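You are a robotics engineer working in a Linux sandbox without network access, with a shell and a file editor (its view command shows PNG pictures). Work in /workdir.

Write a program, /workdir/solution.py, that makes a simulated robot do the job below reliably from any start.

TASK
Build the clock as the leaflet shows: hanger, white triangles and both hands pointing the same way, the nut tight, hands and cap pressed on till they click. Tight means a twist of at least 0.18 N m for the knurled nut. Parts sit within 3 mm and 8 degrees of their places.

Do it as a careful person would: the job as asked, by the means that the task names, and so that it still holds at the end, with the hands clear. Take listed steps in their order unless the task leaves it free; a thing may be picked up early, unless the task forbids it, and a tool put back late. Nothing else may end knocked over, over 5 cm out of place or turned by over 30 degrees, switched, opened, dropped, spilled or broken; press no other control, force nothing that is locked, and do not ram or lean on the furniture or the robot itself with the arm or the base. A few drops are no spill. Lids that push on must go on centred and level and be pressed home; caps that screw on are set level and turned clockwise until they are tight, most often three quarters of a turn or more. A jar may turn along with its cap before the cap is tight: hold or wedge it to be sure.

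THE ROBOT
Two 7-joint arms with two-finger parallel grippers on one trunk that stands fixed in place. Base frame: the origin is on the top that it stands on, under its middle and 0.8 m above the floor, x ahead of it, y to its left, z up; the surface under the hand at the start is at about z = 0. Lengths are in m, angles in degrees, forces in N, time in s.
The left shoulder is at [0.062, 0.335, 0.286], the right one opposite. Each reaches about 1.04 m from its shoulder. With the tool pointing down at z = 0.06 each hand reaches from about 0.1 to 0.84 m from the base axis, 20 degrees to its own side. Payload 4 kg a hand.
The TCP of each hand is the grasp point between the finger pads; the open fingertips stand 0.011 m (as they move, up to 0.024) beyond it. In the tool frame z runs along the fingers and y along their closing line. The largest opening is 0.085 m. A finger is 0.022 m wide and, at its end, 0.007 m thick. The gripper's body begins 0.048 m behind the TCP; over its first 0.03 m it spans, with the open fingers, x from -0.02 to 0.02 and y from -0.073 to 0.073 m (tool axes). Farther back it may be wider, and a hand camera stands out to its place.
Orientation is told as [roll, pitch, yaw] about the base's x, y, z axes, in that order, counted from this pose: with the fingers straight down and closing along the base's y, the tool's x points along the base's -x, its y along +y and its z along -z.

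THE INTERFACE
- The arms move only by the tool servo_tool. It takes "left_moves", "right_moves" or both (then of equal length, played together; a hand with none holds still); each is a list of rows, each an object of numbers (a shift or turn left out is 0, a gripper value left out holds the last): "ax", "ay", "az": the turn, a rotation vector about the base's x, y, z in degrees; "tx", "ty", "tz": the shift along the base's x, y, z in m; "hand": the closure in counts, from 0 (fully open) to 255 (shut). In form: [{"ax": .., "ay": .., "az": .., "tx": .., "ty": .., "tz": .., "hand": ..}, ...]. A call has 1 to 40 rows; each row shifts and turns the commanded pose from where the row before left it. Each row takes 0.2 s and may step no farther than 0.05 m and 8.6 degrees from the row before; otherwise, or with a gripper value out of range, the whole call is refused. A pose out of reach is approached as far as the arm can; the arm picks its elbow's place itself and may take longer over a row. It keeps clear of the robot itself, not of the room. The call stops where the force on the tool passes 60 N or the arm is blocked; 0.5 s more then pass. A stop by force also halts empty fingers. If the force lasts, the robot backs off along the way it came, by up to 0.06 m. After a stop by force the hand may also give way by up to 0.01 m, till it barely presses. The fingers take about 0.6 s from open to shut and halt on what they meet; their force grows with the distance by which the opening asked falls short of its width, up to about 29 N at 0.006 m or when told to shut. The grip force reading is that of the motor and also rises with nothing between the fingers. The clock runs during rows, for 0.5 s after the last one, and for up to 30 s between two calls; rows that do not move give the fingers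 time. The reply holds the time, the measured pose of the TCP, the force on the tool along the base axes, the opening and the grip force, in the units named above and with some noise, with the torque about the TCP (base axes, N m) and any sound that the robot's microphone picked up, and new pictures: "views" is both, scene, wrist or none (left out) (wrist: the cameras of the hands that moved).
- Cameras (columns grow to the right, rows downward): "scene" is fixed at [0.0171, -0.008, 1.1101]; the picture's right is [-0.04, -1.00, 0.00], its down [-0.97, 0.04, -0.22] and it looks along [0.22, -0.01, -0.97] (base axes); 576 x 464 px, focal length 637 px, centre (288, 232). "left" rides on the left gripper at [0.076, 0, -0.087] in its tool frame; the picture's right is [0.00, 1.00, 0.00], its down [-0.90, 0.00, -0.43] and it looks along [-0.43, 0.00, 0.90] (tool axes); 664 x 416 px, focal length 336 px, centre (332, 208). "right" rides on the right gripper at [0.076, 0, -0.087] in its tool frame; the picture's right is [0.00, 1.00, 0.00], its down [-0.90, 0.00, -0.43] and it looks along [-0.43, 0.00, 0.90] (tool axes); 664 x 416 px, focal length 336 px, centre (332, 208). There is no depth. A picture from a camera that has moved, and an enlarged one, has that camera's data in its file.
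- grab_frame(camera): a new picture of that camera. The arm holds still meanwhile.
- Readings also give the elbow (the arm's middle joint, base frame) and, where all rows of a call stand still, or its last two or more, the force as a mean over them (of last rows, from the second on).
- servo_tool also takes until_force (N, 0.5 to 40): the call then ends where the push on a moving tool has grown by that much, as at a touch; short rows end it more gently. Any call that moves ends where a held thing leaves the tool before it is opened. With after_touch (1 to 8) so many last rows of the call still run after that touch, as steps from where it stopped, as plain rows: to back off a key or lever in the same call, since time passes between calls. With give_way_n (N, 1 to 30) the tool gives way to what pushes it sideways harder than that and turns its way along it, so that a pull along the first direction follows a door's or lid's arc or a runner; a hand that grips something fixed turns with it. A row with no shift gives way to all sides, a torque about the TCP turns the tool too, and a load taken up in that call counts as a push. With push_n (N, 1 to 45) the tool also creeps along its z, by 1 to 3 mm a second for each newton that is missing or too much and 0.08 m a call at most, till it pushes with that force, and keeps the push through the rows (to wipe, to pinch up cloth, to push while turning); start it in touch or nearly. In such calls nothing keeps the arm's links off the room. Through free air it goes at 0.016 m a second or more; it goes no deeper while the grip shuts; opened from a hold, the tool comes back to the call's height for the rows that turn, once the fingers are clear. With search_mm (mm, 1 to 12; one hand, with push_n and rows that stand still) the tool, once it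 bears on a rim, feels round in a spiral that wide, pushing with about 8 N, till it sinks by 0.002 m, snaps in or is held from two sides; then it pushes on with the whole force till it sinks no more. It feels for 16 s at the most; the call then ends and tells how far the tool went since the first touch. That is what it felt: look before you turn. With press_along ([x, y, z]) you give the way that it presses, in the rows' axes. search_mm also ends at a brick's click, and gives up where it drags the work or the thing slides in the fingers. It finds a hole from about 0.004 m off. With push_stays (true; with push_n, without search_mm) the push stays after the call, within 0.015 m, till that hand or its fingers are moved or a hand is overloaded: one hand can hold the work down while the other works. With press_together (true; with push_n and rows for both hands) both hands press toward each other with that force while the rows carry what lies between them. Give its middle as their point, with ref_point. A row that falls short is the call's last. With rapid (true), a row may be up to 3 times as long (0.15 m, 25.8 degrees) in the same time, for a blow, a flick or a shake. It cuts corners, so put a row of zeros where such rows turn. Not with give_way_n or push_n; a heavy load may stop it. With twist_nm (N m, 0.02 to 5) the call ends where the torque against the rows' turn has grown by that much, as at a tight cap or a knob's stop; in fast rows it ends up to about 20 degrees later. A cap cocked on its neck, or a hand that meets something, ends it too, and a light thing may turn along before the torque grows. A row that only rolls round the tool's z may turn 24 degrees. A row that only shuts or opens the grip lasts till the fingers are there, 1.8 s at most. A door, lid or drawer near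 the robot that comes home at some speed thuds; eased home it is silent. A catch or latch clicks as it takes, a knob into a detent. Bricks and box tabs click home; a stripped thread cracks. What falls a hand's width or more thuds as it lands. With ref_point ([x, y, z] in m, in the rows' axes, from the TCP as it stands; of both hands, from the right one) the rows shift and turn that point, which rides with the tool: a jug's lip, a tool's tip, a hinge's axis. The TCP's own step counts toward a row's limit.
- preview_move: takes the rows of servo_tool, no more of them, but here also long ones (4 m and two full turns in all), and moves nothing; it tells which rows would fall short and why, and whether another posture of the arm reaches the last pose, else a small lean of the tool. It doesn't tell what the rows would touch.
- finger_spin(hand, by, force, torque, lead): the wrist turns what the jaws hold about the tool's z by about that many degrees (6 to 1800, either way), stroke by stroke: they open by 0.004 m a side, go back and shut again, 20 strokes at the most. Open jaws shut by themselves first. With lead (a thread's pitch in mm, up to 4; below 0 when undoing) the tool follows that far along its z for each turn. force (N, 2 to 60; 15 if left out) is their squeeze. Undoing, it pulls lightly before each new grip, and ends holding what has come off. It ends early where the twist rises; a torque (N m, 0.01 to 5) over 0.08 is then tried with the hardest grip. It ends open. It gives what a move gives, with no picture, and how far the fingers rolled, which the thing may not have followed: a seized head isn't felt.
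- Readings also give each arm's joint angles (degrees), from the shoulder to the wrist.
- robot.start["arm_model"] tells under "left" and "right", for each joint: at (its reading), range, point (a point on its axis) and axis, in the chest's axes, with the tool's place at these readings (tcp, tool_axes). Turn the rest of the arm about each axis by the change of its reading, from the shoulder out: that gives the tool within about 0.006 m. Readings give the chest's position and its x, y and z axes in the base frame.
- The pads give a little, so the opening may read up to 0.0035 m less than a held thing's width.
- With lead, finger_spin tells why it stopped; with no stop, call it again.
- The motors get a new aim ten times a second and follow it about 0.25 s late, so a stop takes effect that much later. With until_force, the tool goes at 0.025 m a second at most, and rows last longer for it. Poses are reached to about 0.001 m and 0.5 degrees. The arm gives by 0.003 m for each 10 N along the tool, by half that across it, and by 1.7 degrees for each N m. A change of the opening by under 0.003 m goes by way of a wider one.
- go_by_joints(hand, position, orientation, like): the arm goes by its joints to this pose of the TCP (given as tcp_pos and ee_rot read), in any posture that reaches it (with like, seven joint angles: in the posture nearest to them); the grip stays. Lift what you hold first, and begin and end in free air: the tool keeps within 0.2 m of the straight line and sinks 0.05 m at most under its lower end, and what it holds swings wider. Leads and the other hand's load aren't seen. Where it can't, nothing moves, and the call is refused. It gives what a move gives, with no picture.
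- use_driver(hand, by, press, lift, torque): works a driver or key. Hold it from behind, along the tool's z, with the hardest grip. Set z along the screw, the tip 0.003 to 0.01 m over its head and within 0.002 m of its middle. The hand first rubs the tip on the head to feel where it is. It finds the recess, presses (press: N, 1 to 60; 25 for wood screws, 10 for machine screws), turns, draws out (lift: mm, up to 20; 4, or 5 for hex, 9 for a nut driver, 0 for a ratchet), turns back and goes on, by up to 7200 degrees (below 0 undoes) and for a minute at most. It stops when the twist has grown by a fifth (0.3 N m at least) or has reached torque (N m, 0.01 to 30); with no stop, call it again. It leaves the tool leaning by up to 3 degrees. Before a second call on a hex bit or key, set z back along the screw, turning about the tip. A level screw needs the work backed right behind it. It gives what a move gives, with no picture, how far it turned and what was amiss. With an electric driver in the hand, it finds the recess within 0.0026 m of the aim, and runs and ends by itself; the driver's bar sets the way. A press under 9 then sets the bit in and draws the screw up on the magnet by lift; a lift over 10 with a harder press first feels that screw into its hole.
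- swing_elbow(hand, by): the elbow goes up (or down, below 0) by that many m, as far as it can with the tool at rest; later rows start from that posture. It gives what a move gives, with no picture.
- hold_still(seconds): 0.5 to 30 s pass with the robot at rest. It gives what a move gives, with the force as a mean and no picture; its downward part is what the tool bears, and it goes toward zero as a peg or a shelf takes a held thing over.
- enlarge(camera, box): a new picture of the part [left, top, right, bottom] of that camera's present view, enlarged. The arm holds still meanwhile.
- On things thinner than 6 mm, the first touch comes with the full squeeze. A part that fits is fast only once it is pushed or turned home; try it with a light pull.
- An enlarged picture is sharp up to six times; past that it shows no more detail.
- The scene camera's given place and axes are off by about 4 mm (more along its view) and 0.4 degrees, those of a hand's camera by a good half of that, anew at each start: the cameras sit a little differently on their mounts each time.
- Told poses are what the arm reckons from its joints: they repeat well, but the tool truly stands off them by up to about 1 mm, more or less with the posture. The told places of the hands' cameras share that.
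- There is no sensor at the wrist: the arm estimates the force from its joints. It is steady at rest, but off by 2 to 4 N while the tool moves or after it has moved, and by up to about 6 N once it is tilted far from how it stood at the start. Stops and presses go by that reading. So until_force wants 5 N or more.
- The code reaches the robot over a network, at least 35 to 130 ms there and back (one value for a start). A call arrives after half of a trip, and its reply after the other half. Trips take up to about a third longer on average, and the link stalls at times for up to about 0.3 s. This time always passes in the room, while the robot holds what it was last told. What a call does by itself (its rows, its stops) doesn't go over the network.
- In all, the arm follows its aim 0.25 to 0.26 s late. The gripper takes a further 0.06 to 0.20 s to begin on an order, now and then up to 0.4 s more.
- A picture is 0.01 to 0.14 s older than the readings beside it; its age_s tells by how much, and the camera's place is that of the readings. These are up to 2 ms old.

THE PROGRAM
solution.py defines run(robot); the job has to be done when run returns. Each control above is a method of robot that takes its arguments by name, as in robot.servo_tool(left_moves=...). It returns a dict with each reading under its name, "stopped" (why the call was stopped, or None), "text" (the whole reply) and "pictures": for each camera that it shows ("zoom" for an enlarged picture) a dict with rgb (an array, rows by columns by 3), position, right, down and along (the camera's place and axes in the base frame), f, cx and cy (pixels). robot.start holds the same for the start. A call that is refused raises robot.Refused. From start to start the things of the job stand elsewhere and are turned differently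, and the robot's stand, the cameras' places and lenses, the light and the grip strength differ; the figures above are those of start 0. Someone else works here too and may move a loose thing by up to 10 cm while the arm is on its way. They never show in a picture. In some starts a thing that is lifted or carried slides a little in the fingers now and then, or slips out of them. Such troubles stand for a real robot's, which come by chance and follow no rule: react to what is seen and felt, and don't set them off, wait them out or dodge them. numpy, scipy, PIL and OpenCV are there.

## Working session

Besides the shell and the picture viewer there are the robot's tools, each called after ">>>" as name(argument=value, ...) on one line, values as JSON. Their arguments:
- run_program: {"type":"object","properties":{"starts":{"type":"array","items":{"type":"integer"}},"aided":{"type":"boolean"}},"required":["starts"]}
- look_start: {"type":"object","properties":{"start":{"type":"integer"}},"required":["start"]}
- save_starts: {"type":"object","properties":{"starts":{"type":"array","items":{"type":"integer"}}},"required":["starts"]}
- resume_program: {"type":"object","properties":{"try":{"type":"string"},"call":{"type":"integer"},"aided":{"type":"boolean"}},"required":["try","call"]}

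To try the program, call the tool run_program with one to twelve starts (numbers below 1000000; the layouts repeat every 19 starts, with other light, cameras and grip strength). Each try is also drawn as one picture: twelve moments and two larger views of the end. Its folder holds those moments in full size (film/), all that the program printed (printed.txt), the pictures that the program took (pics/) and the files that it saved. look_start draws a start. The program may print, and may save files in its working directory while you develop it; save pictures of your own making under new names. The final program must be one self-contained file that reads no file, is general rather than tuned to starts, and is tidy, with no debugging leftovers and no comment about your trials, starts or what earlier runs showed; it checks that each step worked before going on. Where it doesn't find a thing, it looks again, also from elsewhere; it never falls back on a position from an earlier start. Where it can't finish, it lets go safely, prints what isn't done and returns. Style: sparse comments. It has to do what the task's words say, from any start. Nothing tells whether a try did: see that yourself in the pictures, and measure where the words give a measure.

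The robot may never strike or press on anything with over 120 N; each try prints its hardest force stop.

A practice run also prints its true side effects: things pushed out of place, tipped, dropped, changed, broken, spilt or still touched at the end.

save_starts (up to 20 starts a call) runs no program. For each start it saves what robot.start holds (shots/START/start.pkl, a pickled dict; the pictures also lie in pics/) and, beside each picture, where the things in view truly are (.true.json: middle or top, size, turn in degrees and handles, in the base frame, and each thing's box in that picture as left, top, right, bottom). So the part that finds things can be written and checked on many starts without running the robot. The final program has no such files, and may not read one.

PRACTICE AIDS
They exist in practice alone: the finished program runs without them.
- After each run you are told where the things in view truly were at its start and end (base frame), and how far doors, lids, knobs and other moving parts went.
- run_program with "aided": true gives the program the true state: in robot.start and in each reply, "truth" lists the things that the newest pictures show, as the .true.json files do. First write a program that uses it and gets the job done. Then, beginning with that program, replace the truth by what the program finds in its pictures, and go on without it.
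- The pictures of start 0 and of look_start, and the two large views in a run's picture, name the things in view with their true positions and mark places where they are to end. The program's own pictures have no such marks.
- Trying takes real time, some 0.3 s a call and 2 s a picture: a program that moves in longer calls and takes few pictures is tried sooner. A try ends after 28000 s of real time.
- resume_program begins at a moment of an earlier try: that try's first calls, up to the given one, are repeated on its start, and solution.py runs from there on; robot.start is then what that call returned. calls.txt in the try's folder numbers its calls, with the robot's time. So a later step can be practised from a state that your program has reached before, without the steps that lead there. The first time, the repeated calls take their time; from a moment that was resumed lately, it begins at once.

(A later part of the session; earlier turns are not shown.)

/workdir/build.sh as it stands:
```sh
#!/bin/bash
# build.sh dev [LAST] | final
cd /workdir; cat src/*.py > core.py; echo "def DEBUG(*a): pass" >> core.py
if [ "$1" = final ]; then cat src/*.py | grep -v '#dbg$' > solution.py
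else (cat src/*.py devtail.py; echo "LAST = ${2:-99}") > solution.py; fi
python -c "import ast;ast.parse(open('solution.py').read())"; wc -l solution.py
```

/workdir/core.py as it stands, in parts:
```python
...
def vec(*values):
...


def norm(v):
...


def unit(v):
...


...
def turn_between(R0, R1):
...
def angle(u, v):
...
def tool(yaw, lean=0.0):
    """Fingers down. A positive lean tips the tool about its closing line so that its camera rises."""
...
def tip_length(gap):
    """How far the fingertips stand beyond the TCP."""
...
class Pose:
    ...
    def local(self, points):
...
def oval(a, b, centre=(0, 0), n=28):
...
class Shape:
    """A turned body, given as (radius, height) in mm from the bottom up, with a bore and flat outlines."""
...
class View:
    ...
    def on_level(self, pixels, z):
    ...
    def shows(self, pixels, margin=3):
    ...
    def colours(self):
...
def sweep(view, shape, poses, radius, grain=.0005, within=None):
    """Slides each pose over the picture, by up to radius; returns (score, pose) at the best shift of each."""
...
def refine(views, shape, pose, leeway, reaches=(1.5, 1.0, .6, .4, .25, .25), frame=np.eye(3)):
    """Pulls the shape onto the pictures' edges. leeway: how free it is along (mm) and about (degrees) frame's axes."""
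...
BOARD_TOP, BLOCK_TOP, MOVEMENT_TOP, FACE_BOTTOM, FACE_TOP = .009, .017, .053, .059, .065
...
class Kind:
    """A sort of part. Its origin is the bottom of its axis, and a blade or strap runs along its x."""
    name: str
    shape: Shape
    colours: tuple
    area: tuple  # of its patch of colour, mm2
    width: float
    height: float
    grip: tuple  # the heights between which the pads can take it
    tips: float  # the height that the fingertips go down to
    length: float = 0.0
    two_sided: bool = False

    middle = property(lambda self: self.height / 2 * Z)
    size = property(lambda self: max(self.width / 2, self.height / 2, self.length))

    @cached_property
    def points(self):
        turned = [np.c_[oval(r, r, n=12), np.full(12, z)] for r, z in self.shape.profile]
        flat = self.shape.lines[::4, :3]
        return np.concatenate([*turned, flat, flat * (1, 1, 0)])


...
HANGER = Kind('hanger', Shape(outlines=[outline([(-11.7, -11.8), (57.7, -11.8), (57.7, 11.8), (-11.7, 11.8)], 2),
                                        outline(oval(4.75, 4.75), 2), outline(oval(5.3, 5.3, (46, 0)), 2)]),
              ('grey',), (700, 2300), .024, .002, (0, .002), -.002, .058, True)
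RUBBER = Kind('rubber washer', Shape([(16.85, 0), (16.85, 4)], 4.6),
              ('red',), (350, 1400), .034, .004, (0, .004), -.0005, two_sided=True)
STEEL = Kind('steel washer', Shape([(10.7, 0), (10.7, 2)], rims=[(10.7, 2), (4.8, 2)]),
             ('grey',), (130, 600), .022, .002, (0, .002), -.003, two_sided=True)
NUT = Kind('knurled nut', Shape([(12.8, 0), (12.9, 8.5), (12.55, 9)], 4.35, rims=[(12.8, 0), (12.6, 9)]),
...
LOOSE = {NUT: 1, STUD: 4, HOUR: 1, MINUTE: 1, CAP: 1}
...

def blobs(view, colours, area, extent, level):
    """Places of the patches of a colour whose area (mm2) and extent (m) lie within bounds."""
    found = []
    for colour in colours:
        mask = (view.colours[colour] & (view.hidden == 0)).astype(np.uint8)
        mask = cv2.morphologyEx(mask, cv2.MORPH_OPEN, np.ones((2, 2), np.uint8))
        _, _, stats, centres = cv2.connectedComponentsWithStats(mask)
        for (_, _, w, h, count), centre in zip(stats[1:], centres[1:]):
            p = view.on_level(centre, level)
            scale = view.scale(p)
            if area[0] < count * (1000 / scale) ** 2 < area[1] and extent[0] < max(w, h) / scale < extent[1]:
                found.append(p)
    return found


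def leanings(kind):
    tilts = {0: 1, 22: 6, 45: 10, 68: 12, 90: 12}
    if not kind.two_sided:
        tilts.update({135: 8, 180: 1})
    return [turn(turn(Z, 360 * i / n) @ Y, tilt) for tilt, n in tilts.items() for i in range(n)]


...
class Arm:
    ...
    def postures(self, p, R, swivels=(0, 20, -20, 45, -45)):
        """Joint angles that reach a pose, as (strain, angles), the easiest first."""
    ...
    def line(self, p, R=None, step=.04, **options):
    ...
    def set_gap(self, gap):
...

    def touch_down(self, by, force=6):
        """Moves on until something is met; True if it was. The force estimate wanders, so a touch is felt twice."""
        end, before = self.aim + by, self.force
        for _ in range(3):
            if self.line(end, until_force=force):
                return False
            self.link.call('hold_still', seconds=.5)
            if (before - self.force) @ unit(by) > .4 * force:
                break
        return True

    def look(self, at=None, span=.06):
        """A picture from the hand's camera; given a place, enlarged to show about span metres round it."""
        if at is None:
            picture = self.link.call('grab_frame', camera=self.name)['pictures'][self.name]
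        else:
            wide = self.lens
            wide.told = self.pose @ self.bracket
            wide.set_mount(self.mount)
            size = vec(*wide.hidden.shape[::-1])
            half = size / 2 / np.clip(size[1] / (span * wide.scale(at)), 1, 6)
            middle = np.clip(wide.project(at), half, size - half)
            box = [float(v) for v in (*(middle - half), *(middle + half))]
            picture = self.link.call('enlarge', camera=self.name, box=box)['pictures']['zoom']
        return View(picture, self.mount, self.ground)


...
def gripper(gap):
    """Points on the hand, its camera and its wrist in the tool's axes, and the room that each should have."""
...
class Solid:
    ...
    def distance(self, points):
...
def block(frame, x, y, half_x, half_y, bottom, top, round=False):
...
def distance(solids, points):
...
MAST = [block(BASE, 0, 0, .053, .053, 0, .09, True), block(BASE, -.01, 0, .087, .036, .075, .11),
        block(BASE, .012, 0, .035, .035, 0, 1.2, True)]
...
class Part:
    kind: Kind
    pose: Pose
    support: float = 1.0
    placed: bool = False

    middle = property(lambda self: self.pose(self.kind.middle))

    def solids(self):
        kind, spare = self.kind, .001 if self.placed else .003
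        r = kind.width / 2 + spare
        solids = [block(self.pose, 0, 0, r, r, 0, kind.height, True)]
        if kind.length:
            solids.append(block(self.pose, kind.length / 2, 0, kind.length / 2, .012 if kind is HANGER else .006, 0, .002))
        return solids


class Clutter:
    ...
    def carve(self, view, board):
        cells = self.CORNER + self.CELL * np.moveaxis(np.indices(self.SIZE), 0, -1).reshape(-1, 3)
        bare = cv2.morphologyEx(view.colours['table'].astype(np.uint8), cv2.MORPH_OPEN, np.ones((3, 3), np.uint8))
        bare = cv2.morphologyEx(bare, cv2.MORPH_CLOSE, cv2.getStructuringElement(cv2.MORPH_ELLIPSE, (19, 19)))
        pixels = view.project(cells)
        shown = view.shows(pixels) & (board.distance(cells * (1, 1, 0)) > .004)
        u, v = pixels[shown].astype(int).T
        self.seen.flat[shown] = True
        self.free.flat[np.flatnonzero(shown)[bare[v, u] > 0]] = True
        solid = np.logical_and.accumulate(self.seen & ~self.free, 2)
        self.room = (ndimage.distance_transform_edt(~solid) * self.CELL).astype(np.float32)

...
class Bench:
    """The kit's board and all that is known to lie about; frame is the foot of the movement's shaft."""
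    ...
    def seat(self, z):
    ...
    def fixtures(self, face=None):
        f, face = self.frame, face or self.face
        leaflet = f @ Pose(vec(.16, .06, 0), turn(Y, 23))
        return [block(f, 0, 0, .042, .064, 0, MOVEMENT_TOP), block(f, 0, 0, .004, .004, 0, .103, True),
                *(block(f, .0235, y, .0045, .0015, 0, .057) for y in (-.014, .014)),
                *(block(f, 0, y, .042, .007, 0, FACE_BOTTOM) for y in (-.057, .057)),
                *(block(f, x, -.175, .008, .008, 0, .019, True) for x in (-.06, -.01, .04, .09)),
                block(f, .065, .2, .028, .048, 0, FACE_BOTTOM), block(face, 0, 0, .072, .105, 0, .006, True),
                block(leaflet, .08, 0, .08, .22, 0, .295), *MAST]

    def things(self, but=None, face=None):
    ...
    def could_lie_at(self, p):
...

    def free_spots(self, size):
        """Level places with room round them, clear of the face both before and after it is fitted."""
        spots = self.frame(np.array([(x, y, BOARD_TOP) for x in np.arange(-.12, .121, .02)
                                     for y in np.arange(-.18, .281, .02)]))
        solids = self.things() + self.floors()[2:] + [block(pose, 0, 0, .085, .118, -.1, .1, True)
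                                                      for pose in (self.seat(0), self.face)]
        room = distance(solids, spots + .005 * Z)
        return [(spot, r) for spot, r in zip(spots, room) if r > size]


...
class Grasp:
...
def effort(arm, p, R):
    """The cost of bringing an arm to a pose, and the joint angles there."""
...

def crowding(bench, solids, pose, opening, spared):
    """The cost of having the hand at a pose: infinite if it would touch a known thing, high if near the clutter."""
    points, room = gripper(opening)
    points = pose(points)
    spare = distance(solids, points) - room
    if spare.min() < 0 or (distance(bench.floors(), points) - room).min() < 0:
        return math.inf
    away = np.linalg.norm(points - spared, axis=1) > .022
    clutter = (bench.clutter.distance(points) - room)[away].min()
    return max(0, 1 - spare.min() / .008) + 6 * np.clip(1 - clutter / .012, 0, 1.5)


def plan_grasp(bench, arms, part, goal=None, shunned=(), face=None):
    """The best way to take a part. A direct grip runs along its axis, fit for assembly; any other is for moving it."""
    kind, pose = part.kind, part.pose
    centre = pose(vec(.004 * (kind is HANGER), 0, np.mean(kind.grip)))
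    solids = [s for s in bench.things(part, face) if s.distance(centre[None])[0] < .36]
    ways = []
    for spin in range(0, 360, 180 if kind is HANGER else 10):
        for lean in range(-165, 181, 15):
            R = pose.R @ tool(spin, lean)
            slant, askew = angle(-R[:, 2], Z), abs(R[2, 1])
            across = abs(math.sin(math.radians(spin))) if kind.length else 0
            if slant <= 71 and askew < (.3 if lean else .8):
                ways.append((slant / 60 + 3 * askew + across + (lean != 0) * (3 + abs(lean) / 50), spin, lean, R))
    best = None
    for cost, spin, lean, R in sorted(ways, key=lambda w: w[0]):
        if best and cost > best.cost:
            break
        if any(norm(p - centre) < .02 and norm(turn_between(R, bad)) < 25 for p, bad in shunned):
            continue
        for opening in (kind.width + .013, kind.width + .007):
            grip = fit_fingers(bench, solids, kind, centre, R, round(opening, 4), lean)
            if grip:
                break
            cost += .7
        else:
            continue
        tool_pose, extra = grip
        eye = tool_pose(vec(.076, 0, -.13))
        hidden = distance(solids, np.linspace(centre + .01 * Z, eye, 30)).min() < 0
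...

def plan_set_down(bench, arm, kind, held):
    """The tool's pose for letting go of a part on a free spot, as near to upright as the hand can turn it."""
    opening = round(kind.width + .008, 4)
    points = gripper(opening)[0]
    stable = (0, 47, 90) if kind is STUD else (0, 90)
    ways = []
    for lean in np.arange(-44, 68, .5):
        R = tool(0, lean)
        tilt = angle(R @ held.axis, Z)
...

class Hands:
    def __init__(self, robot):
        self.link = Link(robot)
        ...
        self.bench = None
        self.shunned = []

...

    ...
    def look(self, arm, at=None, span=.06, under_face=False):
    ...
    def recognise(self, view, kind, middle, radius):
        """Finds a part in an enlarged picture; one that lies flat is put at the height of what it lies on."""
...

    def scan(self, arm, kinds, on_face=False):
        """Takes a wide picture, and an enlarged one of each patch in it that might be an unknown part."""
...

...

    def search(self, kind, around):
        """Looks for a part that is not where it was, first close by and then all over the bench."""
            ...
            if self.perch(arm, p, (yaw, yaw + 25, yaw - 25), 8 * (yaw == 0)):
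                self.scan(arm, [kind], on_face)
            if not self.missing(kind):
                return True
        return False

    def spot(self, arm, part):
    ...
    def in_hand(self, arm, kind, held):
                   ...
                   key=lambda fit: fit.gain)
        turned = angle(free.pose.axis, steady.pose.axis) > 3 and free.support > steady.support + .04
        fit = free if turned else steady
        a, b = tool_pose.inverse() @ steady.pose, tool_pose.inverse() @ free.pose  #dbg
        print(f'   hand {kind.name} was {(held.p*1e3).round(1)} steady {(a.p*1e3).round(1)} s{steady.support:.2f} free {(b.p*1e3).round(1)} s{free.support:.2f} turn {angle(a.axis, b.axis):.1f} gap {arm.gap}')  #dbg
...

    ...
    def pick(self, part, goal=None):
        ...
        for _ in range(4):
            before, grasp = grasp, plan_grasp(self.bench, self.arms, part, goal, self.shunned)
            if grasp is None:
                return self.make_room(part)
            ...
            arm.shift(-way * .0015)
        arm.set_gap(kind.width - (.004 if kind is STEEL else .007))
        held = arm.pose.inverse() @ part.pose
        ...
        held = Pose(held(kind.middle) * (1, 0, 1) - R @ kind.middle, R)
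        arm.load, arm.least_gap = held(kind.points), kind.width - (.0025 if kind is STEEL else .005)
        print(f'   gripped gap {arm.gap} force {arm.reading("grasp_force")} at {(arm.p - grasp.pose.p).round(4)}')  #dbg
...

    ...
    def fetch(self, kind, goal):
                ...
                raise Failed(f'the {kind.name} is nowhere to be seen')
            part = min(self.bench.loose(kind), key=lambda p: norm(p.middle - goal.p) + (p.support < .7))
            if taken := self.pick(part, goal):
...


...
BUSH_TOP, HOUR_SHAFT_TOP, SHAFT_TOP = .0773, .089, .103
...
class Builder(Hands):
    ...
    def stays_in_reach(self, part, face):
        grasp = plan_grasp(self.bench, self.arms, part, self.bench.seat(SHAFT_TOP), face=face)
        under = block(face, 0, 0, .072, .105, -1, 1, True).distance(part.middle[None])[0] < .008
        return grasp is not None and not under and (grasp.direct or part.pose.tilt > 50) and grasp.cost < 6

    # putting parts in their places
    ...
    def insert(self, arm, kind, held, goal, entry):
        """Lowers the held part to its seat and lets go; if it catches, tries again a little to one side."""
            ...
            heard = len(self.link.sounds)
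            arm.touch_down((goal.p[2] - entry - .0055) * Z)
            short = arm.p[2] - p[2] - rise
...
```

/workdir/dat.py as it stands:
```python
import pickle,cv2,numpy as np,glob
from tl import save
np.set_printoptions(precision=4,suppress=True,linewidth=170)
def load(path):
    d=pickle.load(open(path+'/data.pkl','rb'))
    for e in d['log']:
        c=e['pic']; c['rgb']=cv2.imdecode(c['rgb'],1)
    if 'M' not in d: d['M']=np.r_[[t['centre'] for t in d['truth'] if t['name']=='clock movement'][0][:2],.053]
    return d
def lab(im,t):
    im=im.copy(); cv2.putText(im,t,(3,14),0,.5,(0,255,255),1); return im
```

View /workdir/v/m.png

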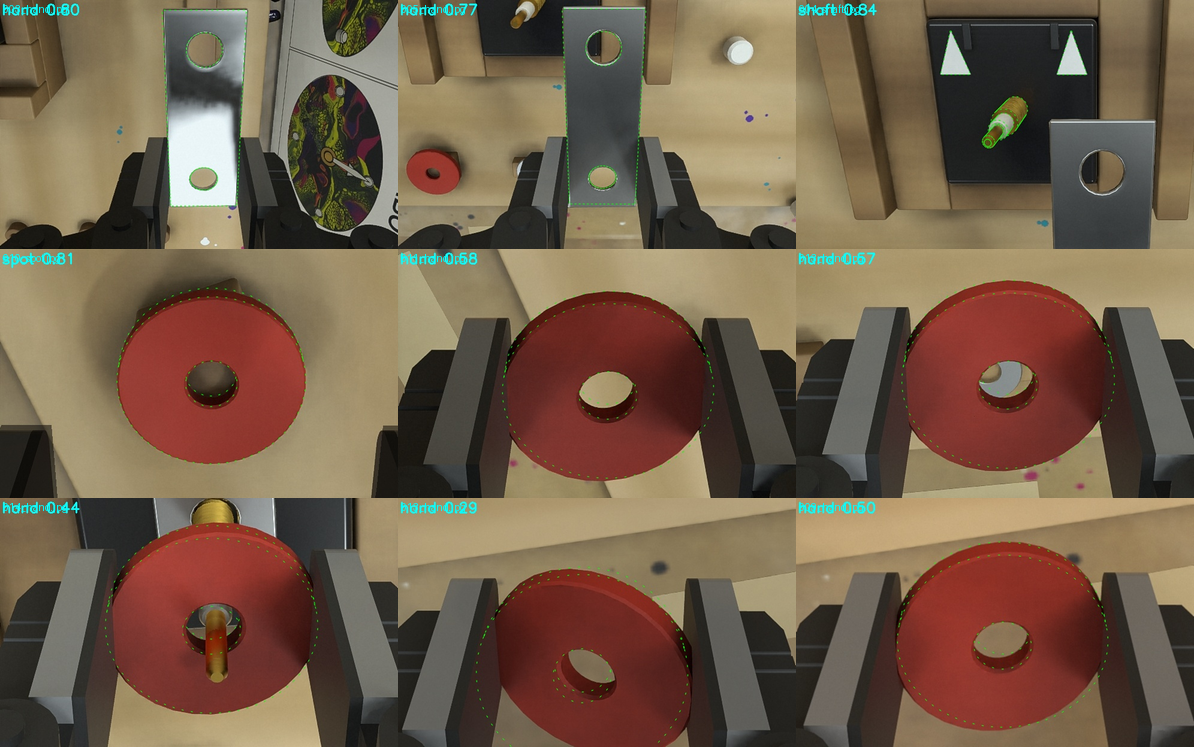

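```bash
cd /workdir; python - <<'E'
import re
def sub(f,a,b,n=1):
    s=open(f).read(); assert s.count(a)>=1,(f,a); open(f,'w').write(s.replace(a,b) if n==0 else s.replace(a,b,n))
open('ed.py','w').write('''def sub(f,a,b,n=1):
    f='/workdir/src/'+[x for x in __import__('os').listdir('/workdir/src') if x.startswith(f)][0]
    s=open(f).read(); assert s.count(a)>=1,(f,a); assert n==0 or s.count(a)==1,('many',a); open(f,'w').write(s.replace(a,b))
def between(f,a,b,new):
    f='/workdir/src/'+[x for x in __import__('os').listdir('/workdir/src') if x.startswith(f)][0]
    s=open(f).read(); i=s.index(a); j=s.index(b,i+1) if b else len(s); open(f,'w').write(s[:i]+new+s[j:])
''')
E
python - <<'E'
import sys; sys.path.insert(0,'/workdir')
from ed import *
sub('b_kit',"""    two_sided: bool = False
""","""    two_sided: bool = False
    squeeze: float = .007
    bore: Shape = None
""")
sub('b_kit',"(0, .002), -.002, .058, True)","(0, .002), -.002, .058, True, bore=Shape([(11.7, 0), (11.7, 2)], 4.75, rims=[]))")
sub('b_kit',"(0, .004), -.0005, two_sided=True)","(0, .004), -.0005, 0, True, .003,\n              Shape([(16.85, 0), (16.85, 4)], 4.6, rims=[]))")
sub('b_kit',"-.003, two_sided=True)","-.003, 0, True, .004)")
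between('b_kit','def blobs(','def leanings','''def blobs(view, colours, area, extent, level, alone=0.0):
    """Places of the patches of a colour whose area (mm2) and extent (m) lie within bounds.
    alone: the share of a patch's surroundings that must be bare wood."""
    found = []
    for colour in colours:
        mask = (view.colours[colour] & (view.hidden == 0)).astype(np.uint8)
        mask = cv2.morphologyEx(mask, cv2.MORPH_OPEN, np.ones((2, 2), np.uint8))
        _, _, stats, centres = cv2.connectedComponentsWithStats(mask)
        for (_, _, w, h, count), centre in zip(stats[1:], centres[1:]):
            p = view.on_level(centre, level)
            scale = view.scale(p)
            if area[0] < count * (1000 / scale) ** 2 < area[1] and extent[0] < max(w, h) / scale < extent[1]:
                ring = oval(.6 * w + .012 * scale, .6 * h + .012 * scale, centre)
                ring = ring[view.shows(ring)].astype(int)
                bare = view.colours['table'][ring[:, 1], ring[:, 0]].sum() / max(len(ring), 1)
                if bare >= alone:
                    found.append((-bare, len(found), p))
    return [p for *_, p in sorted(found)]


''')
between('c_arm','\n\n    def touch_down','    def look','''
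    def touch_down(self, by, force=6, expected=math.inf):
        """Moves on until something is met; True if it was. The force estimate wanders,
        so a touch short of the expected way counts only when it is felt twice at one place."""
        start, end, reached = self.aim, self.aim + by, -1
        for _ in range(4):
            if self.line(end, until_force=force):
                return False
            before, reached = reached, (self.p - start) @ unit(by)
            if reached > min(expected, norm(by) - .001) or reached < before + .0007:
                break
        return True

''')
# bench
sub('d_bench',"""        shown = view.shows(pixels) & (board.distance(cells * (1, 1, 0)) > .004)
""","""        x, y, _ = board.pose.local(cells).T
        shown = view.shows(pixels) & (board.distance(cells * (1, 1, 0)) > .004) & ((x < 0) | (np.abs(y) > .24))
""")
sub('d_bench',"""    middle = property(lambda self: self.pose(self.kind.middle))
""","""    middle = property(lambda self: self.pose(self.kind.middle))
    trust = property(lambda self: self.support - .15 * (10 < self.pose.tilt < 170) + self.placed)
""")
between('d_bench','def crowding','def plan_set_down','''def crowding(bench, solids, pose, opening, spared):
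    """The cost of having the hand at a pose: infinite if it would touch a known thing, high if near the clutter."""
    points, room = gripper(opening)
    points, spare = pose(points), 1
    for solid in solids:
        spare = min(spare, (solid.distance(points) - room).min())
        if spare < 0:
            return math.inf
    if (distance(bench.floors(), points) - room).min() < 0:
        return math.inf
    away = np.linalg.norm(points - spared, axis=1) > .022
    clutter = (bench.clutter.distance(points) - room)[away].min()
    return max(0, 1 - spare / .008) + 6 * np.clip(1 - clutter / .012, 0, 1.5)


def plan_grasp(bench, arms, part, goal=None, shunned=(), face=None, present=None):
    """The best way to take a part. A direct grip runs along its axis, fit for assembly; any other is for moving it.
    present: a grasp that a hand already stands ready for."""
    kind, pose = part.kind, part.pose
    centre = pose(vec(.004 * (kind is HANGER), 0, np.mean(kind.grip)))
    solids = sorted((s.distance(centre[None])[0], i, s) for i, s in enumerate(bench.things(part, face)))
    solids = [s for far, _, s in solids if far < (.36 if s.pose.p[2] > .04 else .12)]
    ways = []
    for spin in range(0, 360, 180 if kind is HANGER else 10):
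        for lean in range(-165, 181, 15) if spin % 20 == 0 or pose.tilt > 10 else [0]:
            R = pose.R @ tool(spin, lean)
            slant, askew = angle(-R[:, 2], Z), abs(R[2, 1])
            across = abs(math.sin(math.radians(spin))) if kind.length else 0
            still_to_turn = max(abs(lean) - 60, 0) / 20 + abs(lean) / 100
            change = .6 * (present is not None and norm(turn_between(present.pose.R, R)) > 8)
            if slant <= 71 and askew < (.3 if lean else .8):
                ways.append((slant / 60 + 3 * askew + across + change + (lean != 0) * (3 + still_to_turn), spin, lean, R))
    best = None
    for cost, spin, lean, R in sorted(ways, key=lambda w: w[0]):
        if best and cost > best.cost:
            break
        if any(norm(p - centre) < .02 and norm(turn_between(R, bad)) < 25 for p, bad in shunned):
            continue
        able = [arm for arm in arms if arm.postures(centre - .02 * R[:, 2], R) and (
            lean or not goal or not kind.length or arm.postures(goal.p + .03 * Z, goal.R @ tool(spin)))]
        grip = able and fit_fingers(bench, solids, kind, centre, R, lean)
        if not grip:
            continue
        extra, tool_pose, opening = grip
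        hidden = distance(solids, np.linspace(centre + .01 * Z, tool_pose(vec(.076, 0, -.13)), 30)).min() < 0
        for arm in able:
            grasp = Grasp(arm, tool_pose, opening, lean == 0, cost + extra + 2 * hidden)
            grasp.cost += effort(arm, grasp.hover, R)[0] + .4 * arm.parked + max(-.8 * arm.side * centre[1], 0)
            if grasp.cost < (best.cost if best else math.inf):
                best = grasp
    return best


def fit_fingers(bench, solids, kind, centre, R, lean):
    """Where on the pads the part should lie so that the hand clears everything: a cost, the tool's pose, the opening."""
    way_out = np.linspace(centre + .012 * Z, centre - .07 * R[:, 2], 8)
    threaded = norm((centre - bench.frame.p)[:2]) < .008
    if not threaded and distance(solids, way_out).min() < min(kind.width / 2, .007):
        return None
    deepest = .005 if lean else np.mean(kind.grip) - kind.tips
    shallowest = .0015 if lean else deepest - min(.0035, kind.grip[1] - kind.tips - .0011)
    floors, best = bench.floors(), None
    for extra, spare in ((0, .013), (.7, .007)):
        opening = round(kind.width + spare, 4)
        corners = np.array([(x, side * (gap / 2 + y), tip_length(gap)) for x in (-.011, 0, .011) for side in (1, -1)
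                            for y in (0, .007) for gap in (kind.width, opening)])
        for x in (0, .003, -.003, .006, -.006) + (.0085, -.0085) * bool(lean):
            if best and best[0] < extra + abs(x) * 130:
                continue
            for h in np.linspace(deepest, shallowest, 5):
                pose = Pose(centre - R @ vec(x, 0, tip_length(kind.width) - h), R)
                if distance(floors, pose(corners)).min() > .0007:
                    cost = extra + abs(x) * 130 + (deepest - h) * 250 + crowding(bench, solids, pose, opening, centre)
                    if cost < (best[0] if best else math.inf):
                        best = cost, pose, opening
                    break
    return best


''')
sub('d_bench',"block(f, 0, 0, .042, .064, 0, MOVEMENT_TOP)","block(f, 0, 0, .041, .063, 0, MOVEMENT_TOP)")
sub('d_bench',"""                *(block(f, 0, y, .042, .007, 0, FACE_BOTTOM) for y in (-.057, .057)),
""","""                *(block(f, 0, y, .041, .006, 0, FACE_BOTTOM) for y in (-.057, .057)),
""")
# hands
between('e_hands','    def scan(','    def search(','''    def scan(self, arm, kinds, on_face=False, alone=.5):
        """Takes a wide picture, and an enlarged one of each patch in it that might be a part not yet found."""
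        bench, close_ups = self.bench, []
        view = self.look(arm, under_face=not on_face)
        for kind in sorted(kinds, key=lambda k: -k.size):
            extent = .4 * kind.length, 1.4 * (kind.length + kind.width + kind.height / 2)
            for p in blobs(view, kind.colours, kind.area, extent, .07 if on_face else .012, 0 if on_face else alone):
                known = [s for part in bench.parts if part.trust > SURE for s in part.solids()]
                if not self.missing(kind) or not bench.could_lie_at(p) or distance(known + MAST, p[None])[0] < .005:
                    continue
                if on_face and norm((p - bench.frame.p)[:2]) > .11:
                    continue
                close = next((c for at, c in close_ups if norm(at - p) < .01), None)
                if close is None:
                    close = self.look(arm, p, .085, not on_face)
                    close_ups.append((p, close))
                fit = self.recognise(close, kind, p, .008 + .55 * kind.length)
                print(f'   scan {kind.name} {p.round(3)} s{fit.support:.2f} g{fit.gain:.0f} t{fit.pose.tilt:.0f}')  #dbg
                part = Part(kind, fit.pose, fit.support)
                if fit.support > .6 and fit.gain > 12 and bench.could_rest(part):
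                    self.note(part)
        return view

    def note(self, part):
        """Enters a part in the list, which keeps of each kind only as many as the kit has, the likeliest ones."""
        kept = [p for p in self.bench.parts if p is not part and (p.placed or norm(p.middle - part.middle) > .008)]
        same = sorted((p for p in kept + [part] if p.kind is part.kind), key=lambda p: -p.trust)
        self.bench.parts = [p for p in kept + [part] if p not in same[LOOSE.get(part.kind, 1):]]

    def missing(self, kind, trust=SURE):
        return sum(part.kind is kind and part.trust > trust for part in self.bench.parts) < LOOSE.get(kind, 1)

''')
sub('e_hands','''class Hands:
''','''SURE = .68


class Hands:
''')
sub('d_bench','''    def free_spots(''','''    def could_rest(self, part):
        """Whether a part seen at this pose would lie on something, and not inside it."""
        points = part.pose(part.kind.points)
        room = distance(self.floors() + self.things(), points).min()
        return distance(self.floors() + self.fixtures(), part.middle[None])[0] > -.004 and room < .006

    def free_spots(''')
sub('e_hands','''                self.scan(arm, [kind], on_face)
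            if not self.missing(kind):
                return True
        return False
''','''                self.scan(arm, [kind], on_face, .2)
            if not self.missing(kind):
                break
        return not self.missing(kind, 0)
''')
sub('e_hands',"""        turned = angle(free.pose.axis, steady.pose.axis) > 3 and free.support > steady.support + .04
        fit = free if turned else steady
""","""        turned = angle(free.pose.axis, steady.pose.axis) > (1 if kind.length else 3) and free.support > steady.support + .04
        fit = free if turned else steady
        if kind.bore:
            start = sweep(view, kind.bore, [fit.pose], .002, .0002)[0][1]
            hole = refine([view], kind.bore, start, (1, 1, .1, 0, 0, 0), (.5, .4, .3), tool_pose.R)
            print(f'   bore {(tool_pose.local(hole.pose.p) * 1e3).round(1)} s{hole.support:.2f}')  #dbg
            fit = hole if hole.support > .5 else fit
""")
sub('e_hands',"plan_grasp(self.bench, self.arms, part, goal, self.shunned)\n            if grasp is None","plan_grasp(self.bench, self.arms, part, goal, self.shunned, present=grasp)\n            if grasp is None")
sub('e_hands',"arm.set_gap(kind.width - (.004 if kind is STEEL else .007))","arm.set_gap(kind.width - kind.squeeze)")
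sub('e_hands',"kind.width - (.0025 if kind is STEEL else .005)","kind.width - .7 * kind.squeeze")
sub('e_hands',"(p.support < .7))","(p.trust < SURE))")
sub('f_job',"arm.touch_down((goal.p[2] - entry - .0055) * Z)","arm.touch_down((goal.p[2] - entry - .0055) * Z, expected=entry - goal.p[2] - rise)")
sub('f_job','''        grasp = plan_grasp(self.bench, self.arms, part, self.bench.seat(SHAFT_TOP), face=face)
        under = block(face, 0, 0, .072, .105, -1, 1, True).distance(part.middle[None])[0] < .008
        return grasp is not None and not under and (grasp.direct or part.pose.tilt > 50) and grasp.cost < 6
''','''        if block(face, 0, 0, .072, .105, -1, 1, True).distance(part.middle[None])[0] < .008:
            return False
        grasp = plan_grasp(self.bench, self.arms, part, self.bench.seat(SHAFT_TOP), face=face)
        return grasp is not None and (grasp.direct or part.pose.tilt > 50)
''')
E
./build.sh dev 7; time python /tmp/a.py
```

```text
1828 solution.py
0 [ 0.335 -0.11 ] 11 8.2 stud(0.14, -0.18):l10.5/60|l10.3/60 hour (0.08, 0.02):l6.8/45|l6.8/45
1 [ 0.335 -0.16 ] 11 6.6 stud(0.15, -0.17):l10.5/60|l10.5/60
2 [ 0.285 -0.06 ] 10 3.0 minut(0.36, -0.03):None|r1.0/0
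3 [ 0.335 -0.06 ] 10 2.4 stud(0.37, -0.15):r5.3/60|r1.0/0
4 [ 0.285 -0.01 ] 10 3.0 stud(0.29, 0.09):None|r6.8/60
5 [ 0.335 -0.06 ] 11 4.7 stud(0.36, -0.16):r5.2/45|l0.5/0 minut(0.4, -0.02):None|l2.6/0 cap(0.3, 0.04):r7.0/45|l0.4/0
6 [ 0.335 -0.01 ] 11 3.9 stud(0.35, -0.13):r4.3/30|r0.2/0 stud(0.35, 0.09):None|None
7 [0.335 0.04 ] 10 6.4 stud(0.26, 0.03):r7.0/60|r0.3/0 knurl(0.26, 0.1):r6.6/30|r0.4/0 hour (0.08, 0.06):r5.4/15|r5.4/15
8 [ 0.335 -0.16 ] 10 4.0 stud(0.42, -0.19):r4.8/15|l0.6/0 cap(0.27, -0.19):l8.0/60|l1.4/0
9 [ 0.285 -0.11 ] 10 5.5 stud(0.27, 0.0):r5.0/45|l0.8/0 stud(0.35, -0.1):None|l1.1/0 stud(0.21, -0.15):l5.0/30|l0.4/0 minut(0.06, -0.07):l5.0/15|l5.0/15
10 [0.335 0.04 ] 11 5.4 stud(0.3, -0.07):l4.8/30|r0.4/0 knurl(0.11, -0.01):r5.3/15|r5.3/15
11 [ 0.335 -0.16 ] 11 5.1 stud(0.35, -0.08):None|None stud(0.2, -0.4):l4.0/15|l4.0/15 hour (0.32, -0.04):r6.3/15|r1.0/0 cap(0.42, -0.15):None|l0.6/0
12 [ 0.335 -0.06 ] 11 2.1
13 [ 0.285 -0.01 ] 10 4.1 stud(0.35, 0.03):None|r1.1/0 knurl(0.08, -0.04):r6.3/45|r5.9/30
14 [ 0.335 -0.06 ] 10 4.1 stud(0.33, -0.15):r8.0/60|l0.7/0 stud(0.42, -0.07):l4.9/15|l0.6/0 stud(0.26, -0.12):l4.6/30|l0.4/0
15 [0.335 0.14 ] 11 3.3 stud(0.34, 0.06):r8.7/60|l1.8/0 minut(0.2, 0.39):r4.9/15|r4.9/15
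16 [0.335 0.04 ] 11 3.4 hour (0.3, 0.39):l5.1/15|r5.6/15
17 [0.335 0.04 ] 11 2.7 stud(0.3, -0.06):l5.4/45|l0.6/0
18 [ 0.335 -0.11 ] 10 2.8 stud(0.34, -0.03):None|None
real	1m21.518s
user	1m21.141s
sys	0m0.095s
```

```bash
cd /workdir; cat > /tmp/b.py <<'E'
import sys; sys.path.insert(0,'/workdir')
from vt import *
import core
class Rb:
    def __init__(s,n): s.start=pickle.load(open(f'shots/{n}/start.pkl','rb'))
K2=pickle.load(open('known.pkl','rb'))
for n,M,p in ((6,(.335,-.01),(.351,.086)),(11,(.335,-.16),None),(18,(.335,-.11),None),(4,(.285,-.01),None)):
    if p is None: p=min((t['centre'][:2] for t in K2[n][1] if t['name']=='hour stud'),key=lambda c:norm(np.array(c)-M-vec(0,.08)))
    h=Builder(Rb(n)); b=Bench(Pose(vec(*M,0))); print(n,np.array(p)-M)
    c=vec(*p,.009+.0103); S=b.things()
    for spin in range(0,180,20):
      for x in (0,.006,-.006):
        R=tool(spin); pose=Pose(c-R@vec(x,0,tip_length(.014)-.0028),R); pts,room=gripper(.021); P=pose(pts)
        d=[(s.distance(P)-room).min() for s in S]; i=np.argmin(d); j=np.argmin(S[i].distance(P)-room)
        if d[i]>-.006: print('  ',spin,x,i,round(d[i],4),pts[j].round(3))
E
python /tmp/b.py
```

```text
6 [0.016 0.096]
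   0 0 11 -0.0035 [-0.02   0.01  -0.024]
   0 0.006 11 -0.0035 [-0.02   0.01  -0.024]
   0 -0.006 11 -0.0035 [-0.02   0.019 -0.024]
   20 0 5 -0.0049 [ 0.02  -0.03  -0.014]
   20 0.006 11 -0.0035 [-0.02   0.01  -0.024]
   40 0 5 -0.0055 [ 0.02  -0.03  -0.014]
   40 0.006 11 -0.0035 [-0.02   0.01  -0.024]
   60 0 11 -0.0035 [-0.02  -0.01  -0.024]
   60 0.006 11 -0.0035 [-0.02   0.01  -0.024]
   80 0 11 -0.0035 [-0.02  -0.01  -0.024]
   80 0.006 11 -0.0035 [-0.02  -0.01  -0.024]
   80 -0.006 11 -0.0035 [-0.02  -0.019 -0.024]
   100 0 11 -0.0035 [-0.02  -0.01  -0.024]
   100 0.006 11 -0.0035 [-0.02  -0.01  -0.024]
   100 -0.006 11 -0.0035 [-0.02  -0.019 -0.024]
   120 0 11 -0.0035 [-0.02  -0.019 -0.024]
   120 0.006 11 -0.0035 [-0.02  -0.019 -0.024]
   140 0 5 -0.0055 [ 0.02   0.03  -0.014]
   140 0.006 11 -0.0035 [-0.02  -0.028 -0.024]
   160 0 5 -0.0049 [ 0.02   0.03  -0.014]
   160 0.006 11 -0.0035 [ 0.02  -0.019 -0.024]
11 [0.017 0.077]
   80 0.006 5 -0.0055 [ 0.02  -0.024 -0.014]
18 [0.009 0.08 ]
   80 0.006 5 -0.0042 [ 0.02  -0.03  -0.014]
   100 0.006 5 -0.0042 [ 0.02   0.03  -0.014]
4 [0.008 0.101]
   0 0 11 -0.0035 [-0.02   0.01  -0.024]
   0 0.006 11 -0.0035 [-0.02   0.01  -0.024]
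   0 -0.006 11 -0.0035 [-0.02   0.019 -0.024]
   20 0 11 -0.0035 [-0.02   0.01  -0.024]
   20 0.006 11 -0.0035 [-0.02   0.01  -0.024]
   20 -0.006 11 -0.0035 [-0.02   0.028 -0.024]
   40 0 11 -0.0024 [-0.02   0.01  -0.024]
   40 0.006 11 -0.0035 [-0.02   0.01  -0.024]
   40 -0.006 5 -0.0044 [ 0.02  -0.03  -0.014]
   60 0 11 -0.0035 [-0.02  -0.01  -0.024]
   60 0.006 11 -0.0035 [-0.02  -0.01  -0.024]
   60 -0.006 5 -0.0019 [ 0.02  -0.03  -0.014]
   80 0 11 -0.0035 [-0.02  -0.01  -0.024]
   80 0.006 11 -0.0035 [-0.02  -0.01  -0.024]
   80 -0.006 11 -0.0035 [-0.02  -0.019 -0.024]
   100 0 11 -0.0035 [-0.02  -0.019 -0.024]
   100 0.006 11 -0.0035 [-0.02  -0.01  -0.024]
   100 -0.006 11 -0.0035 [-0.02  -0.019 -0.024]
   120 0 11 -0.0035 [-0.02  -0.019 -0.024]
   120 0.006 11 -0.0035 [-0.02  -0.019 -0.024]
   120 -0.006 11 -0.0035 [-0.02  -0.019 -0.024]
   140 0 11 -0.0035 [-0.02  -0.028 -0.024]
   140 0.006 11 -0.0035 [ 0.02  -0.028 -0.024]
   140 -0.006 5 -0.0044 [ 0.02   0.03  -0.014]
   160 0 11 -0.0035 [ 0.02  -0.019 -0.024]
   160 0.006 11 -0.0035 [ 0.02  -0.019 -0.024]
   160 -0.006 11 -0.0035 [ 0.02  -0.019 -0.024]
```

```bash
cd /workdir; python - <<'E'
from ed import *
between('d_bench',"            for h in np.linspace(deepest, shallowest, 5):","    return best\n\n\ndef plan_set",'''            poses = [(h, Pose(centre - R @ vec(x, 0, tip_length(kind.width) - h), R))
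                     for h in np.linspace(deepest, shallowest, 5)]
            poses = [(h, pose) for h, pose in poses if distance(floors, pose(corners)).min() > .0007]
            for h, pose in poses[::2] if lean == 0 else poses[:1]:
                cost = extra + abs(x) * 130 + (deepest - h) * 250 + crowding(bench, solids, pose, opening, centre)
                if cost < (best[0] if best else math.inf):
                    best = cost, pose, opening
                if cost < math.inf:
                    break
''')
E
./build.sh dev 8; time python /tmp/a.py | cut -c1-250 | grep -E '^(4|6|11|18|13|7|9|10) '
```

```text
1830 solution.py
4 [ 0.285 -0.01 ] 10 4.4 stud(0.29, 0.09):None|r6.8/60
6 [ 0.335 -0.01 ] 11 5.2 stud(0.35, -0.13):r4.3/30|r0.2/0 stud(0.35, 0.09):None|None
7 [0.335 0.04 ] 10 8.7 stud(0.26, 0.03):r7.0/60|r0.3/0 knurl(0.26, 0.1):r6.6/30|r0.4/0 hour (0.08, 0.06):r5.4/15|r5.4/15
9 [ 0.285 -0.11 ] 10 7.8 stud(0.27, 0.0):r5.0/45|l0.8/0 stud(0.35, -0.1):None|l1.1/0 stud(0.21, -0.15):l5.0/30|l0.4/0 minut(0.06, -0.07):l5.0/15|l5.0/15
10 [0.335 0.04 ] 11 6.9 stud(0.3, -0.07):l4.8/30|r0.4/0 knurl(0.11, -0.01):r5.3/15|r5.3/15
11 [ 0.335 -0.16 ] 11 7.0 stud(0.35, -0.08):None|None stud(0.2, -0.4):l4.0/15|l4.0/15 hour (0.32, -0.04):r6.3/15|r1.0/0 cap(0.42, -0.15):None|l0.6/0
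13 [ 0.285 -0.01 ] 10 5.5 stud(0.35, 0.03):None|r1.1/0 knurl(0.08, -0.04):r6.3/45|r5.9/30
18 [ 0.335 -0.11 ] 10 4.6 stud(0.34, -0.03):None|None
real	1m51.158s
user	1m50.866s
sys	0m0.103s
```

>>> run_program(starts=[5,6,10,12])

```text
start 5: the program ran to its end; ended at 257 s after 178 calls; force stops 0; side effects: none; picture: runs/020_start5/film.png
truly, at the start (base frame, m): clock hanger middle [0.453, -0.095, 0.018], turned 0.0 degrees; rubber washer middle [0.217, 0.02, 0.019], turned -90.0 degrees; poured clock face middle [0.4, 0.14, 0.062], turned -90.0 degrees; steel washer middle [0.217, -0.045, 0.018], turned -90.0 degrees; hour stud middle [0.156, -0.214, 0.008], turned 118.0 degrees; hour stud middle [0.425, -0.154, 0.017], turned -50.0 degrees; hour stud middle [0.357, -0.16, 0.017], turned 33.0 degrees; hour stud middle [0.158, -0.248, 0.008], turned -67.0 degrees; knurled nut middle [0.13, 0.098, 0.005], turned -60.0 degrees; hour hand middle [0.182, 0.218, 0.014], turned 78.0 degrees; minute hand middle [0.4, 0.007, 0.014], turned -6.0 degrees; centre cap middle [0.298, 0.04, 0.015], turned 41.0 degrees; cup of magenta paint middle [0.416, -0.322, 0.024], turned -90.0 degrees; cup of white paint middle [0.328, -0.336, 0.024], turned -50.0 degrees; cup of yellow paint middle [0.435, -0.425, 0.024], turned -160.0 degrees; tub lid middle [0.617, -0.354, 0.005], turned -90.0 degrees
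truly, at the end (base frame, m): clock hanger middle [0.357, -0.059, 0.054], turned -90.0 degrees; rubber washer middle [0.334, -0.059, 0.057], turned 61.0 degrees; poured clock face middle [0.4, 0.14, 0.062], turned -90.0 degrees; steel washer middle [0.217, -0.045, 0.018], turned -90.0 degrees; hour stud middle [0.156, -0.214, 0.008], turned 118.0 degrees; hour stud middle [0.425, -0.154, 0.017], turned -50.0 degrees; hour stud middle [0.394, -0.198, 0.017], turned 21.0 degrees; hour stud middle [0.158, -0.248, 0.008], turned -67.0 degrees; knurled nut middle [0.13, 0.098, 0.005], turned -60.0 degrees; hour hand middle [0.182, 0.218, 0.014], turned 78.0 degrees; minute hand middle [0.4, 0.007, 0.014], turned -6.0 degrees; centre cap middle [0.254, 0.079, 0.015], turned 81.0 degrees; wet coaster middle [0.285, 0.585, 0.063], turned 70.0 degrees; wet coaster middle [0.295, 0.455, 0.063], turned 110.0 degrees; cup of black paint middle [0.235, -0.445, 0.043], turned -90.0 degrees; yoghurt pot middle [0.285, 0.585, 0.03], turned 30.0 degrees
truly, parts that move: blower switch slides from 0 (shut) to 9 (open) mm: 0 at the start, 0 to 0 on the way, 0 at the end
FAILED clearing round the movement Failed('the minute hand lies where no hand can take it')

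start 6: the program ran to its end; ended at 153 s after 100 calls; force stops 0; side effects: none; picture: runs/020_start6/film.png
truly, at the start (base frame, m): clock hanger middle [0.453, -0.045, 0.018], turned 0.0 degrees; rubber washer middle [0.217, 0.07, 0.019], turned -90.0 degrees; poured clock face middle [0.4, 0.19, 0.062], turned -90.0 degrees; steel washer middle [0.217, 0.005, 0.018], turned -90.0 degrees; hour stud middle [0.474, -0.141, 0.017], turned -20.0 degrees; hour stud middle [0.351, -0.126, 0.017], turned 14.0 degrees; hour stud middle [0.269, 0.13, 0.017], turned 97.0 degrees; hour stud middle [0.351, 0.086, 0.017], turned -78.0 degrees; knurled nut middle [0.182, -0.11, 0.014], turned 151.0 degrees; hour hand middle [0.129, -0.055, 0.005], turned 99.0 degrees; minute hand middle [0.146, 0.201, 0.005], turned -125.0 degrees; centre cap middle [0.377, -0.213, 0.015], turned -4.0 degrees; clock leaflet middle [0.595, 0.05, 0.133], turned -90.0 degrees; clock kit board middle [0.335, 0.04, 0.03], turned -90.0 degrees; clock movement middle [0.335, -0.01, 0.07], turned -90.0 degrees; cup of magenta paint middle [0.416, -0.272, 0.024], turned -90.0 degrees
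truly, at the end (base frame, m): clock hanger middle [0.359, -0.01, 0.054], turned -90.0 degrees; rubber washer middle [0.335, -0.009, 0.057], turned -113.0 degrees; poured clock face middle [0.4, 0.19, 0.062], turned -90.0 degrees; steel washer middle [0.217, 0.005, 0.018], turned -90.0 degrees; hour stud middle [0.474, -0.141, 0.017], turned -20.0 degrees; hour stud middle [0.351, -0.126, 0.017], turned 14.0 degrees; hour stud middle [0.269, 0.13, 0.017], turned 97.0 degrees; hour stud middle [0.351, 0.086, 0.017], turned -78.0 degrees; knurled nut middle [0.182, -0.11, 0.014], turned 151.0 degrees; hour hand middle [0.129, -0.055, 0.005], turned 99.0 degrees; minute hand middle [0.146, 0.201, 0.005], turned -125.0 degrees; centre cap middle [0.377, -0.213, 0.015], turned -4.0 degrees; wet coaster middle [0.295, 0.505, 0.063], turned 110.0 degrees; wet coaster middle [0.285, 0.635, 0.063], turned 70.0 degrees; yoghurt pot middle [0.295, 0.505, 0.03], turned 30.0 degrees; kitchen scale tare button middle [0.204, -0.625, 0.019], slid to -0.0 (shut 0.0, open 0.002)
truly, parts that move: kitchen scale tare button slides from 0 (shut) to 2 (open) mm: -0 at the start, -0 to -0 on the way, -0 at the end
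FAILED clearing round the movement Failed('the stud lies where no hand can take it')

start 10: the program ran to its end; ended at 369 s after 278 calls; force stops 0; side effects: none; picture: runs/020_start10/film.png
truly, at the start (base frame, m): clock hanger middle [0.453, 0.005, 0.018], turned 0.0 degrees; rubber washer middle [0.217, 0.12, 0.019], turned -90.0 degrees; poured clock face middle [0.4, 0.24, 0.062], turned -90.0 degrees; steel washer middle [0.217, 0.055, 0.018], turned -90.0 degrees; hour stud middle [0.262, -0.184, 0.008], turned -5.0 degrees; hour stud middle [0.417, -0.11, 0.017], turned -33.0 degrees; hour stud middle [0.3, -0.066, 0.017], turned 49.0 degrees; hour stud middle [0.185, -0.129, 0.017], turned 63.0 degrees; knurled nut middle [0.112, -0.009, 0.005], turned 59.0 degrees; hour hand middle [0.213, 0.181, 0.014], turned -18.0 degrees; minute hand middle [0.061, 0.132, 0.005], turned 141.0 degrees; centre cap middle [0.474, 0.099, 0.015], turned -52.0 degrees; clock leaflet middle [0.595, 0.1, 0.133], turned -90.0 degrees; clock movement middle [0.335, 0.04, 0.07], turned -90.0 degrees; clock kit board middle [0.335, 0.09, 0.03], turned -90.0 degrees; cup of magenta paint middle [0.416, -0.222, 0.024], turned -90.0 degrees
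truly, at the end (base frame, m): clock hanger middle [0.358, 0.041, 0.054], turned 90.0 degrees; rubber washer middle [0.217, 0.12, 0.019], turned -90.0 degrees; poured clock face middle [0.4, 0.24, 0.062], turned -90.0 degrees; steel washer middle [0.217, 0.055, 0.018], turned -90.0 degrees; hour stud middle [0.262, -0.184, 0.008], turned -5.0 degrees; hour stud middle [0.417, -0.11, 0.017], turned -33.0 degrees; hour stud middle [0.3, -0.066, 0.017], turned 49.0 degrees; hour stud middle [0.185, -0.129, 0.017], turned 63.0 degrees; knurled nut middle [0.112, -0.009, 0.005], turned 59.0 degrees; hour hand middle [0.213, 0.181, 0.014], turned -18.0 degrees; minute hand middle [0.061, 0.132, 0.005], turned 141.0 degrees; centre cap middle [0.474, 0.099, 0.015], turned -52.0 degrees; wet coaster middle [0.295, 0.555, 0.063], turned 110.0 degrees; kitchen scale tare button middle [0.204, -0.575, 0.019], slid to -0.0 (shut 0.0, open 0.002); yoghurt pot middle [0.295, 0.555, 0.03], turned 30.0 degrees; kitchen scale middle [0.29, -0.52, 0.009], turned -90.0 degrees
truly, parts that move: kitchen scale tare button slides from 0 (shut) to 2 (open) mm: -0 at the start, -0 to -0 on the way, -0 at the end
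FAILED hanger Failed('the hanger could not be picked up')

start 12: the program ran to its end; ended at 393 s after 254 calls; force stops 0; side effects: none; picture: runs/020_start12/film.png
truly, at the start (base frame, m): clock hanger middle [0.453, -0.095, 0.018], turned 0.0 degrees; rubber washer middle [0.217, 0.02, 0.019], turned -90.0 degrees; poured clock face middle [0.4, 0.14, 0.062], turned -90.0 degrees; steel washer middle [0.217, -0.045, 0.018], turned -90.0 degrees; hour stud middle [0.129, -0.163, 0.008], turned -1.0 degrees; hour stud middle [0.446, -0.2, 0.017], turned -31.0 degrees; hour stud middle [0.428, -0.039, 0.017], turned 84.0 degrees; hour stud middle [0.214, -0.181, 0.017], turned 162.0 degrees; knurled nut middle [0.303, 0.057, 0.014], turned 144.0 degrees; hour hand middle [0.02, 0.119, 0.005], turned -10.0 degrees; minute hand middle [0.123, -0.069, 0.005], turned -155.0 degrees; centre cap middle [0.134, 0.013, 0.006], turned -167.0 degrees; clock movement middle [0.335, -0.06, 0.07], turned -90.0 degrees; clock kit board middle [0.335, -0.01, 0.03], turned -90.0 degrees; clock leaflet middle [0.595, 0.0, 0.133], turned -90.0 degrees; cup of magenta paint middle [0.416, -0.322, 0.024], turned -90.0 degrees
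truly, at the end (base frame, m): clock hanger middle [0.357, -0.06, 0.054], turned -89.0 degrees; rubber washer middle [0.335, -0.06, 0.075], turned -69.0 degrees; poured clock face middle [0.4, 0.14, 0.062], turned -90.0 degrees; steel washer middle [0.217, -0.045, 0.018], turned -90.0 degrees; hour stud middle [0.129, -0.163, 0.008], turned -1.0 degrees; hour stud middle [0.446, -0.2, 0.017], turned -31.0 degrees; hour stud middle [0.428, -0.039, 0.017], turned 84.0 degrees; hour stud middle [0.214, -0.181, 0.017], turned 162.0 degrees; knurled nut middle [0.303, 0.057, 0.014], turned 144.0 degrees; hour hand middle [0.02, 0.119, 0.005], turned -10.0 degrees; minute hand middle [0.123, -0.069, 0.005], turned -155.0 degrees; centre cap middle [0.134, 0.013, 0.006], turned -167.0 degrees; wet coaster middle [0.295, 0.455, 0.063], turned 110.0 degrees; cup of black paint middle [0.235, -0.445, 0.043], turned -90.0 degrees; yoghurt pot middle [0.295, 0.455, 0.03], turned 30.0 degrees; kitchen scale tare button middle [0.204, -0.675, 0.019], slid to -0.0 (shut 0.0, open 0.002)
truly, parts that move: blower switch slides from 0 (shut) to 9 (open) mm: 0 at the start, 0 to 0 on the way, 0 at the end; kitchen scale tare button slides from 0 (shut) to 2 (open) mm: -0 at the start, -0 to -0 on the way, -0 at the end
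FAILED rubber washer Failed('the rubber washer is nowhere to be seen')
```

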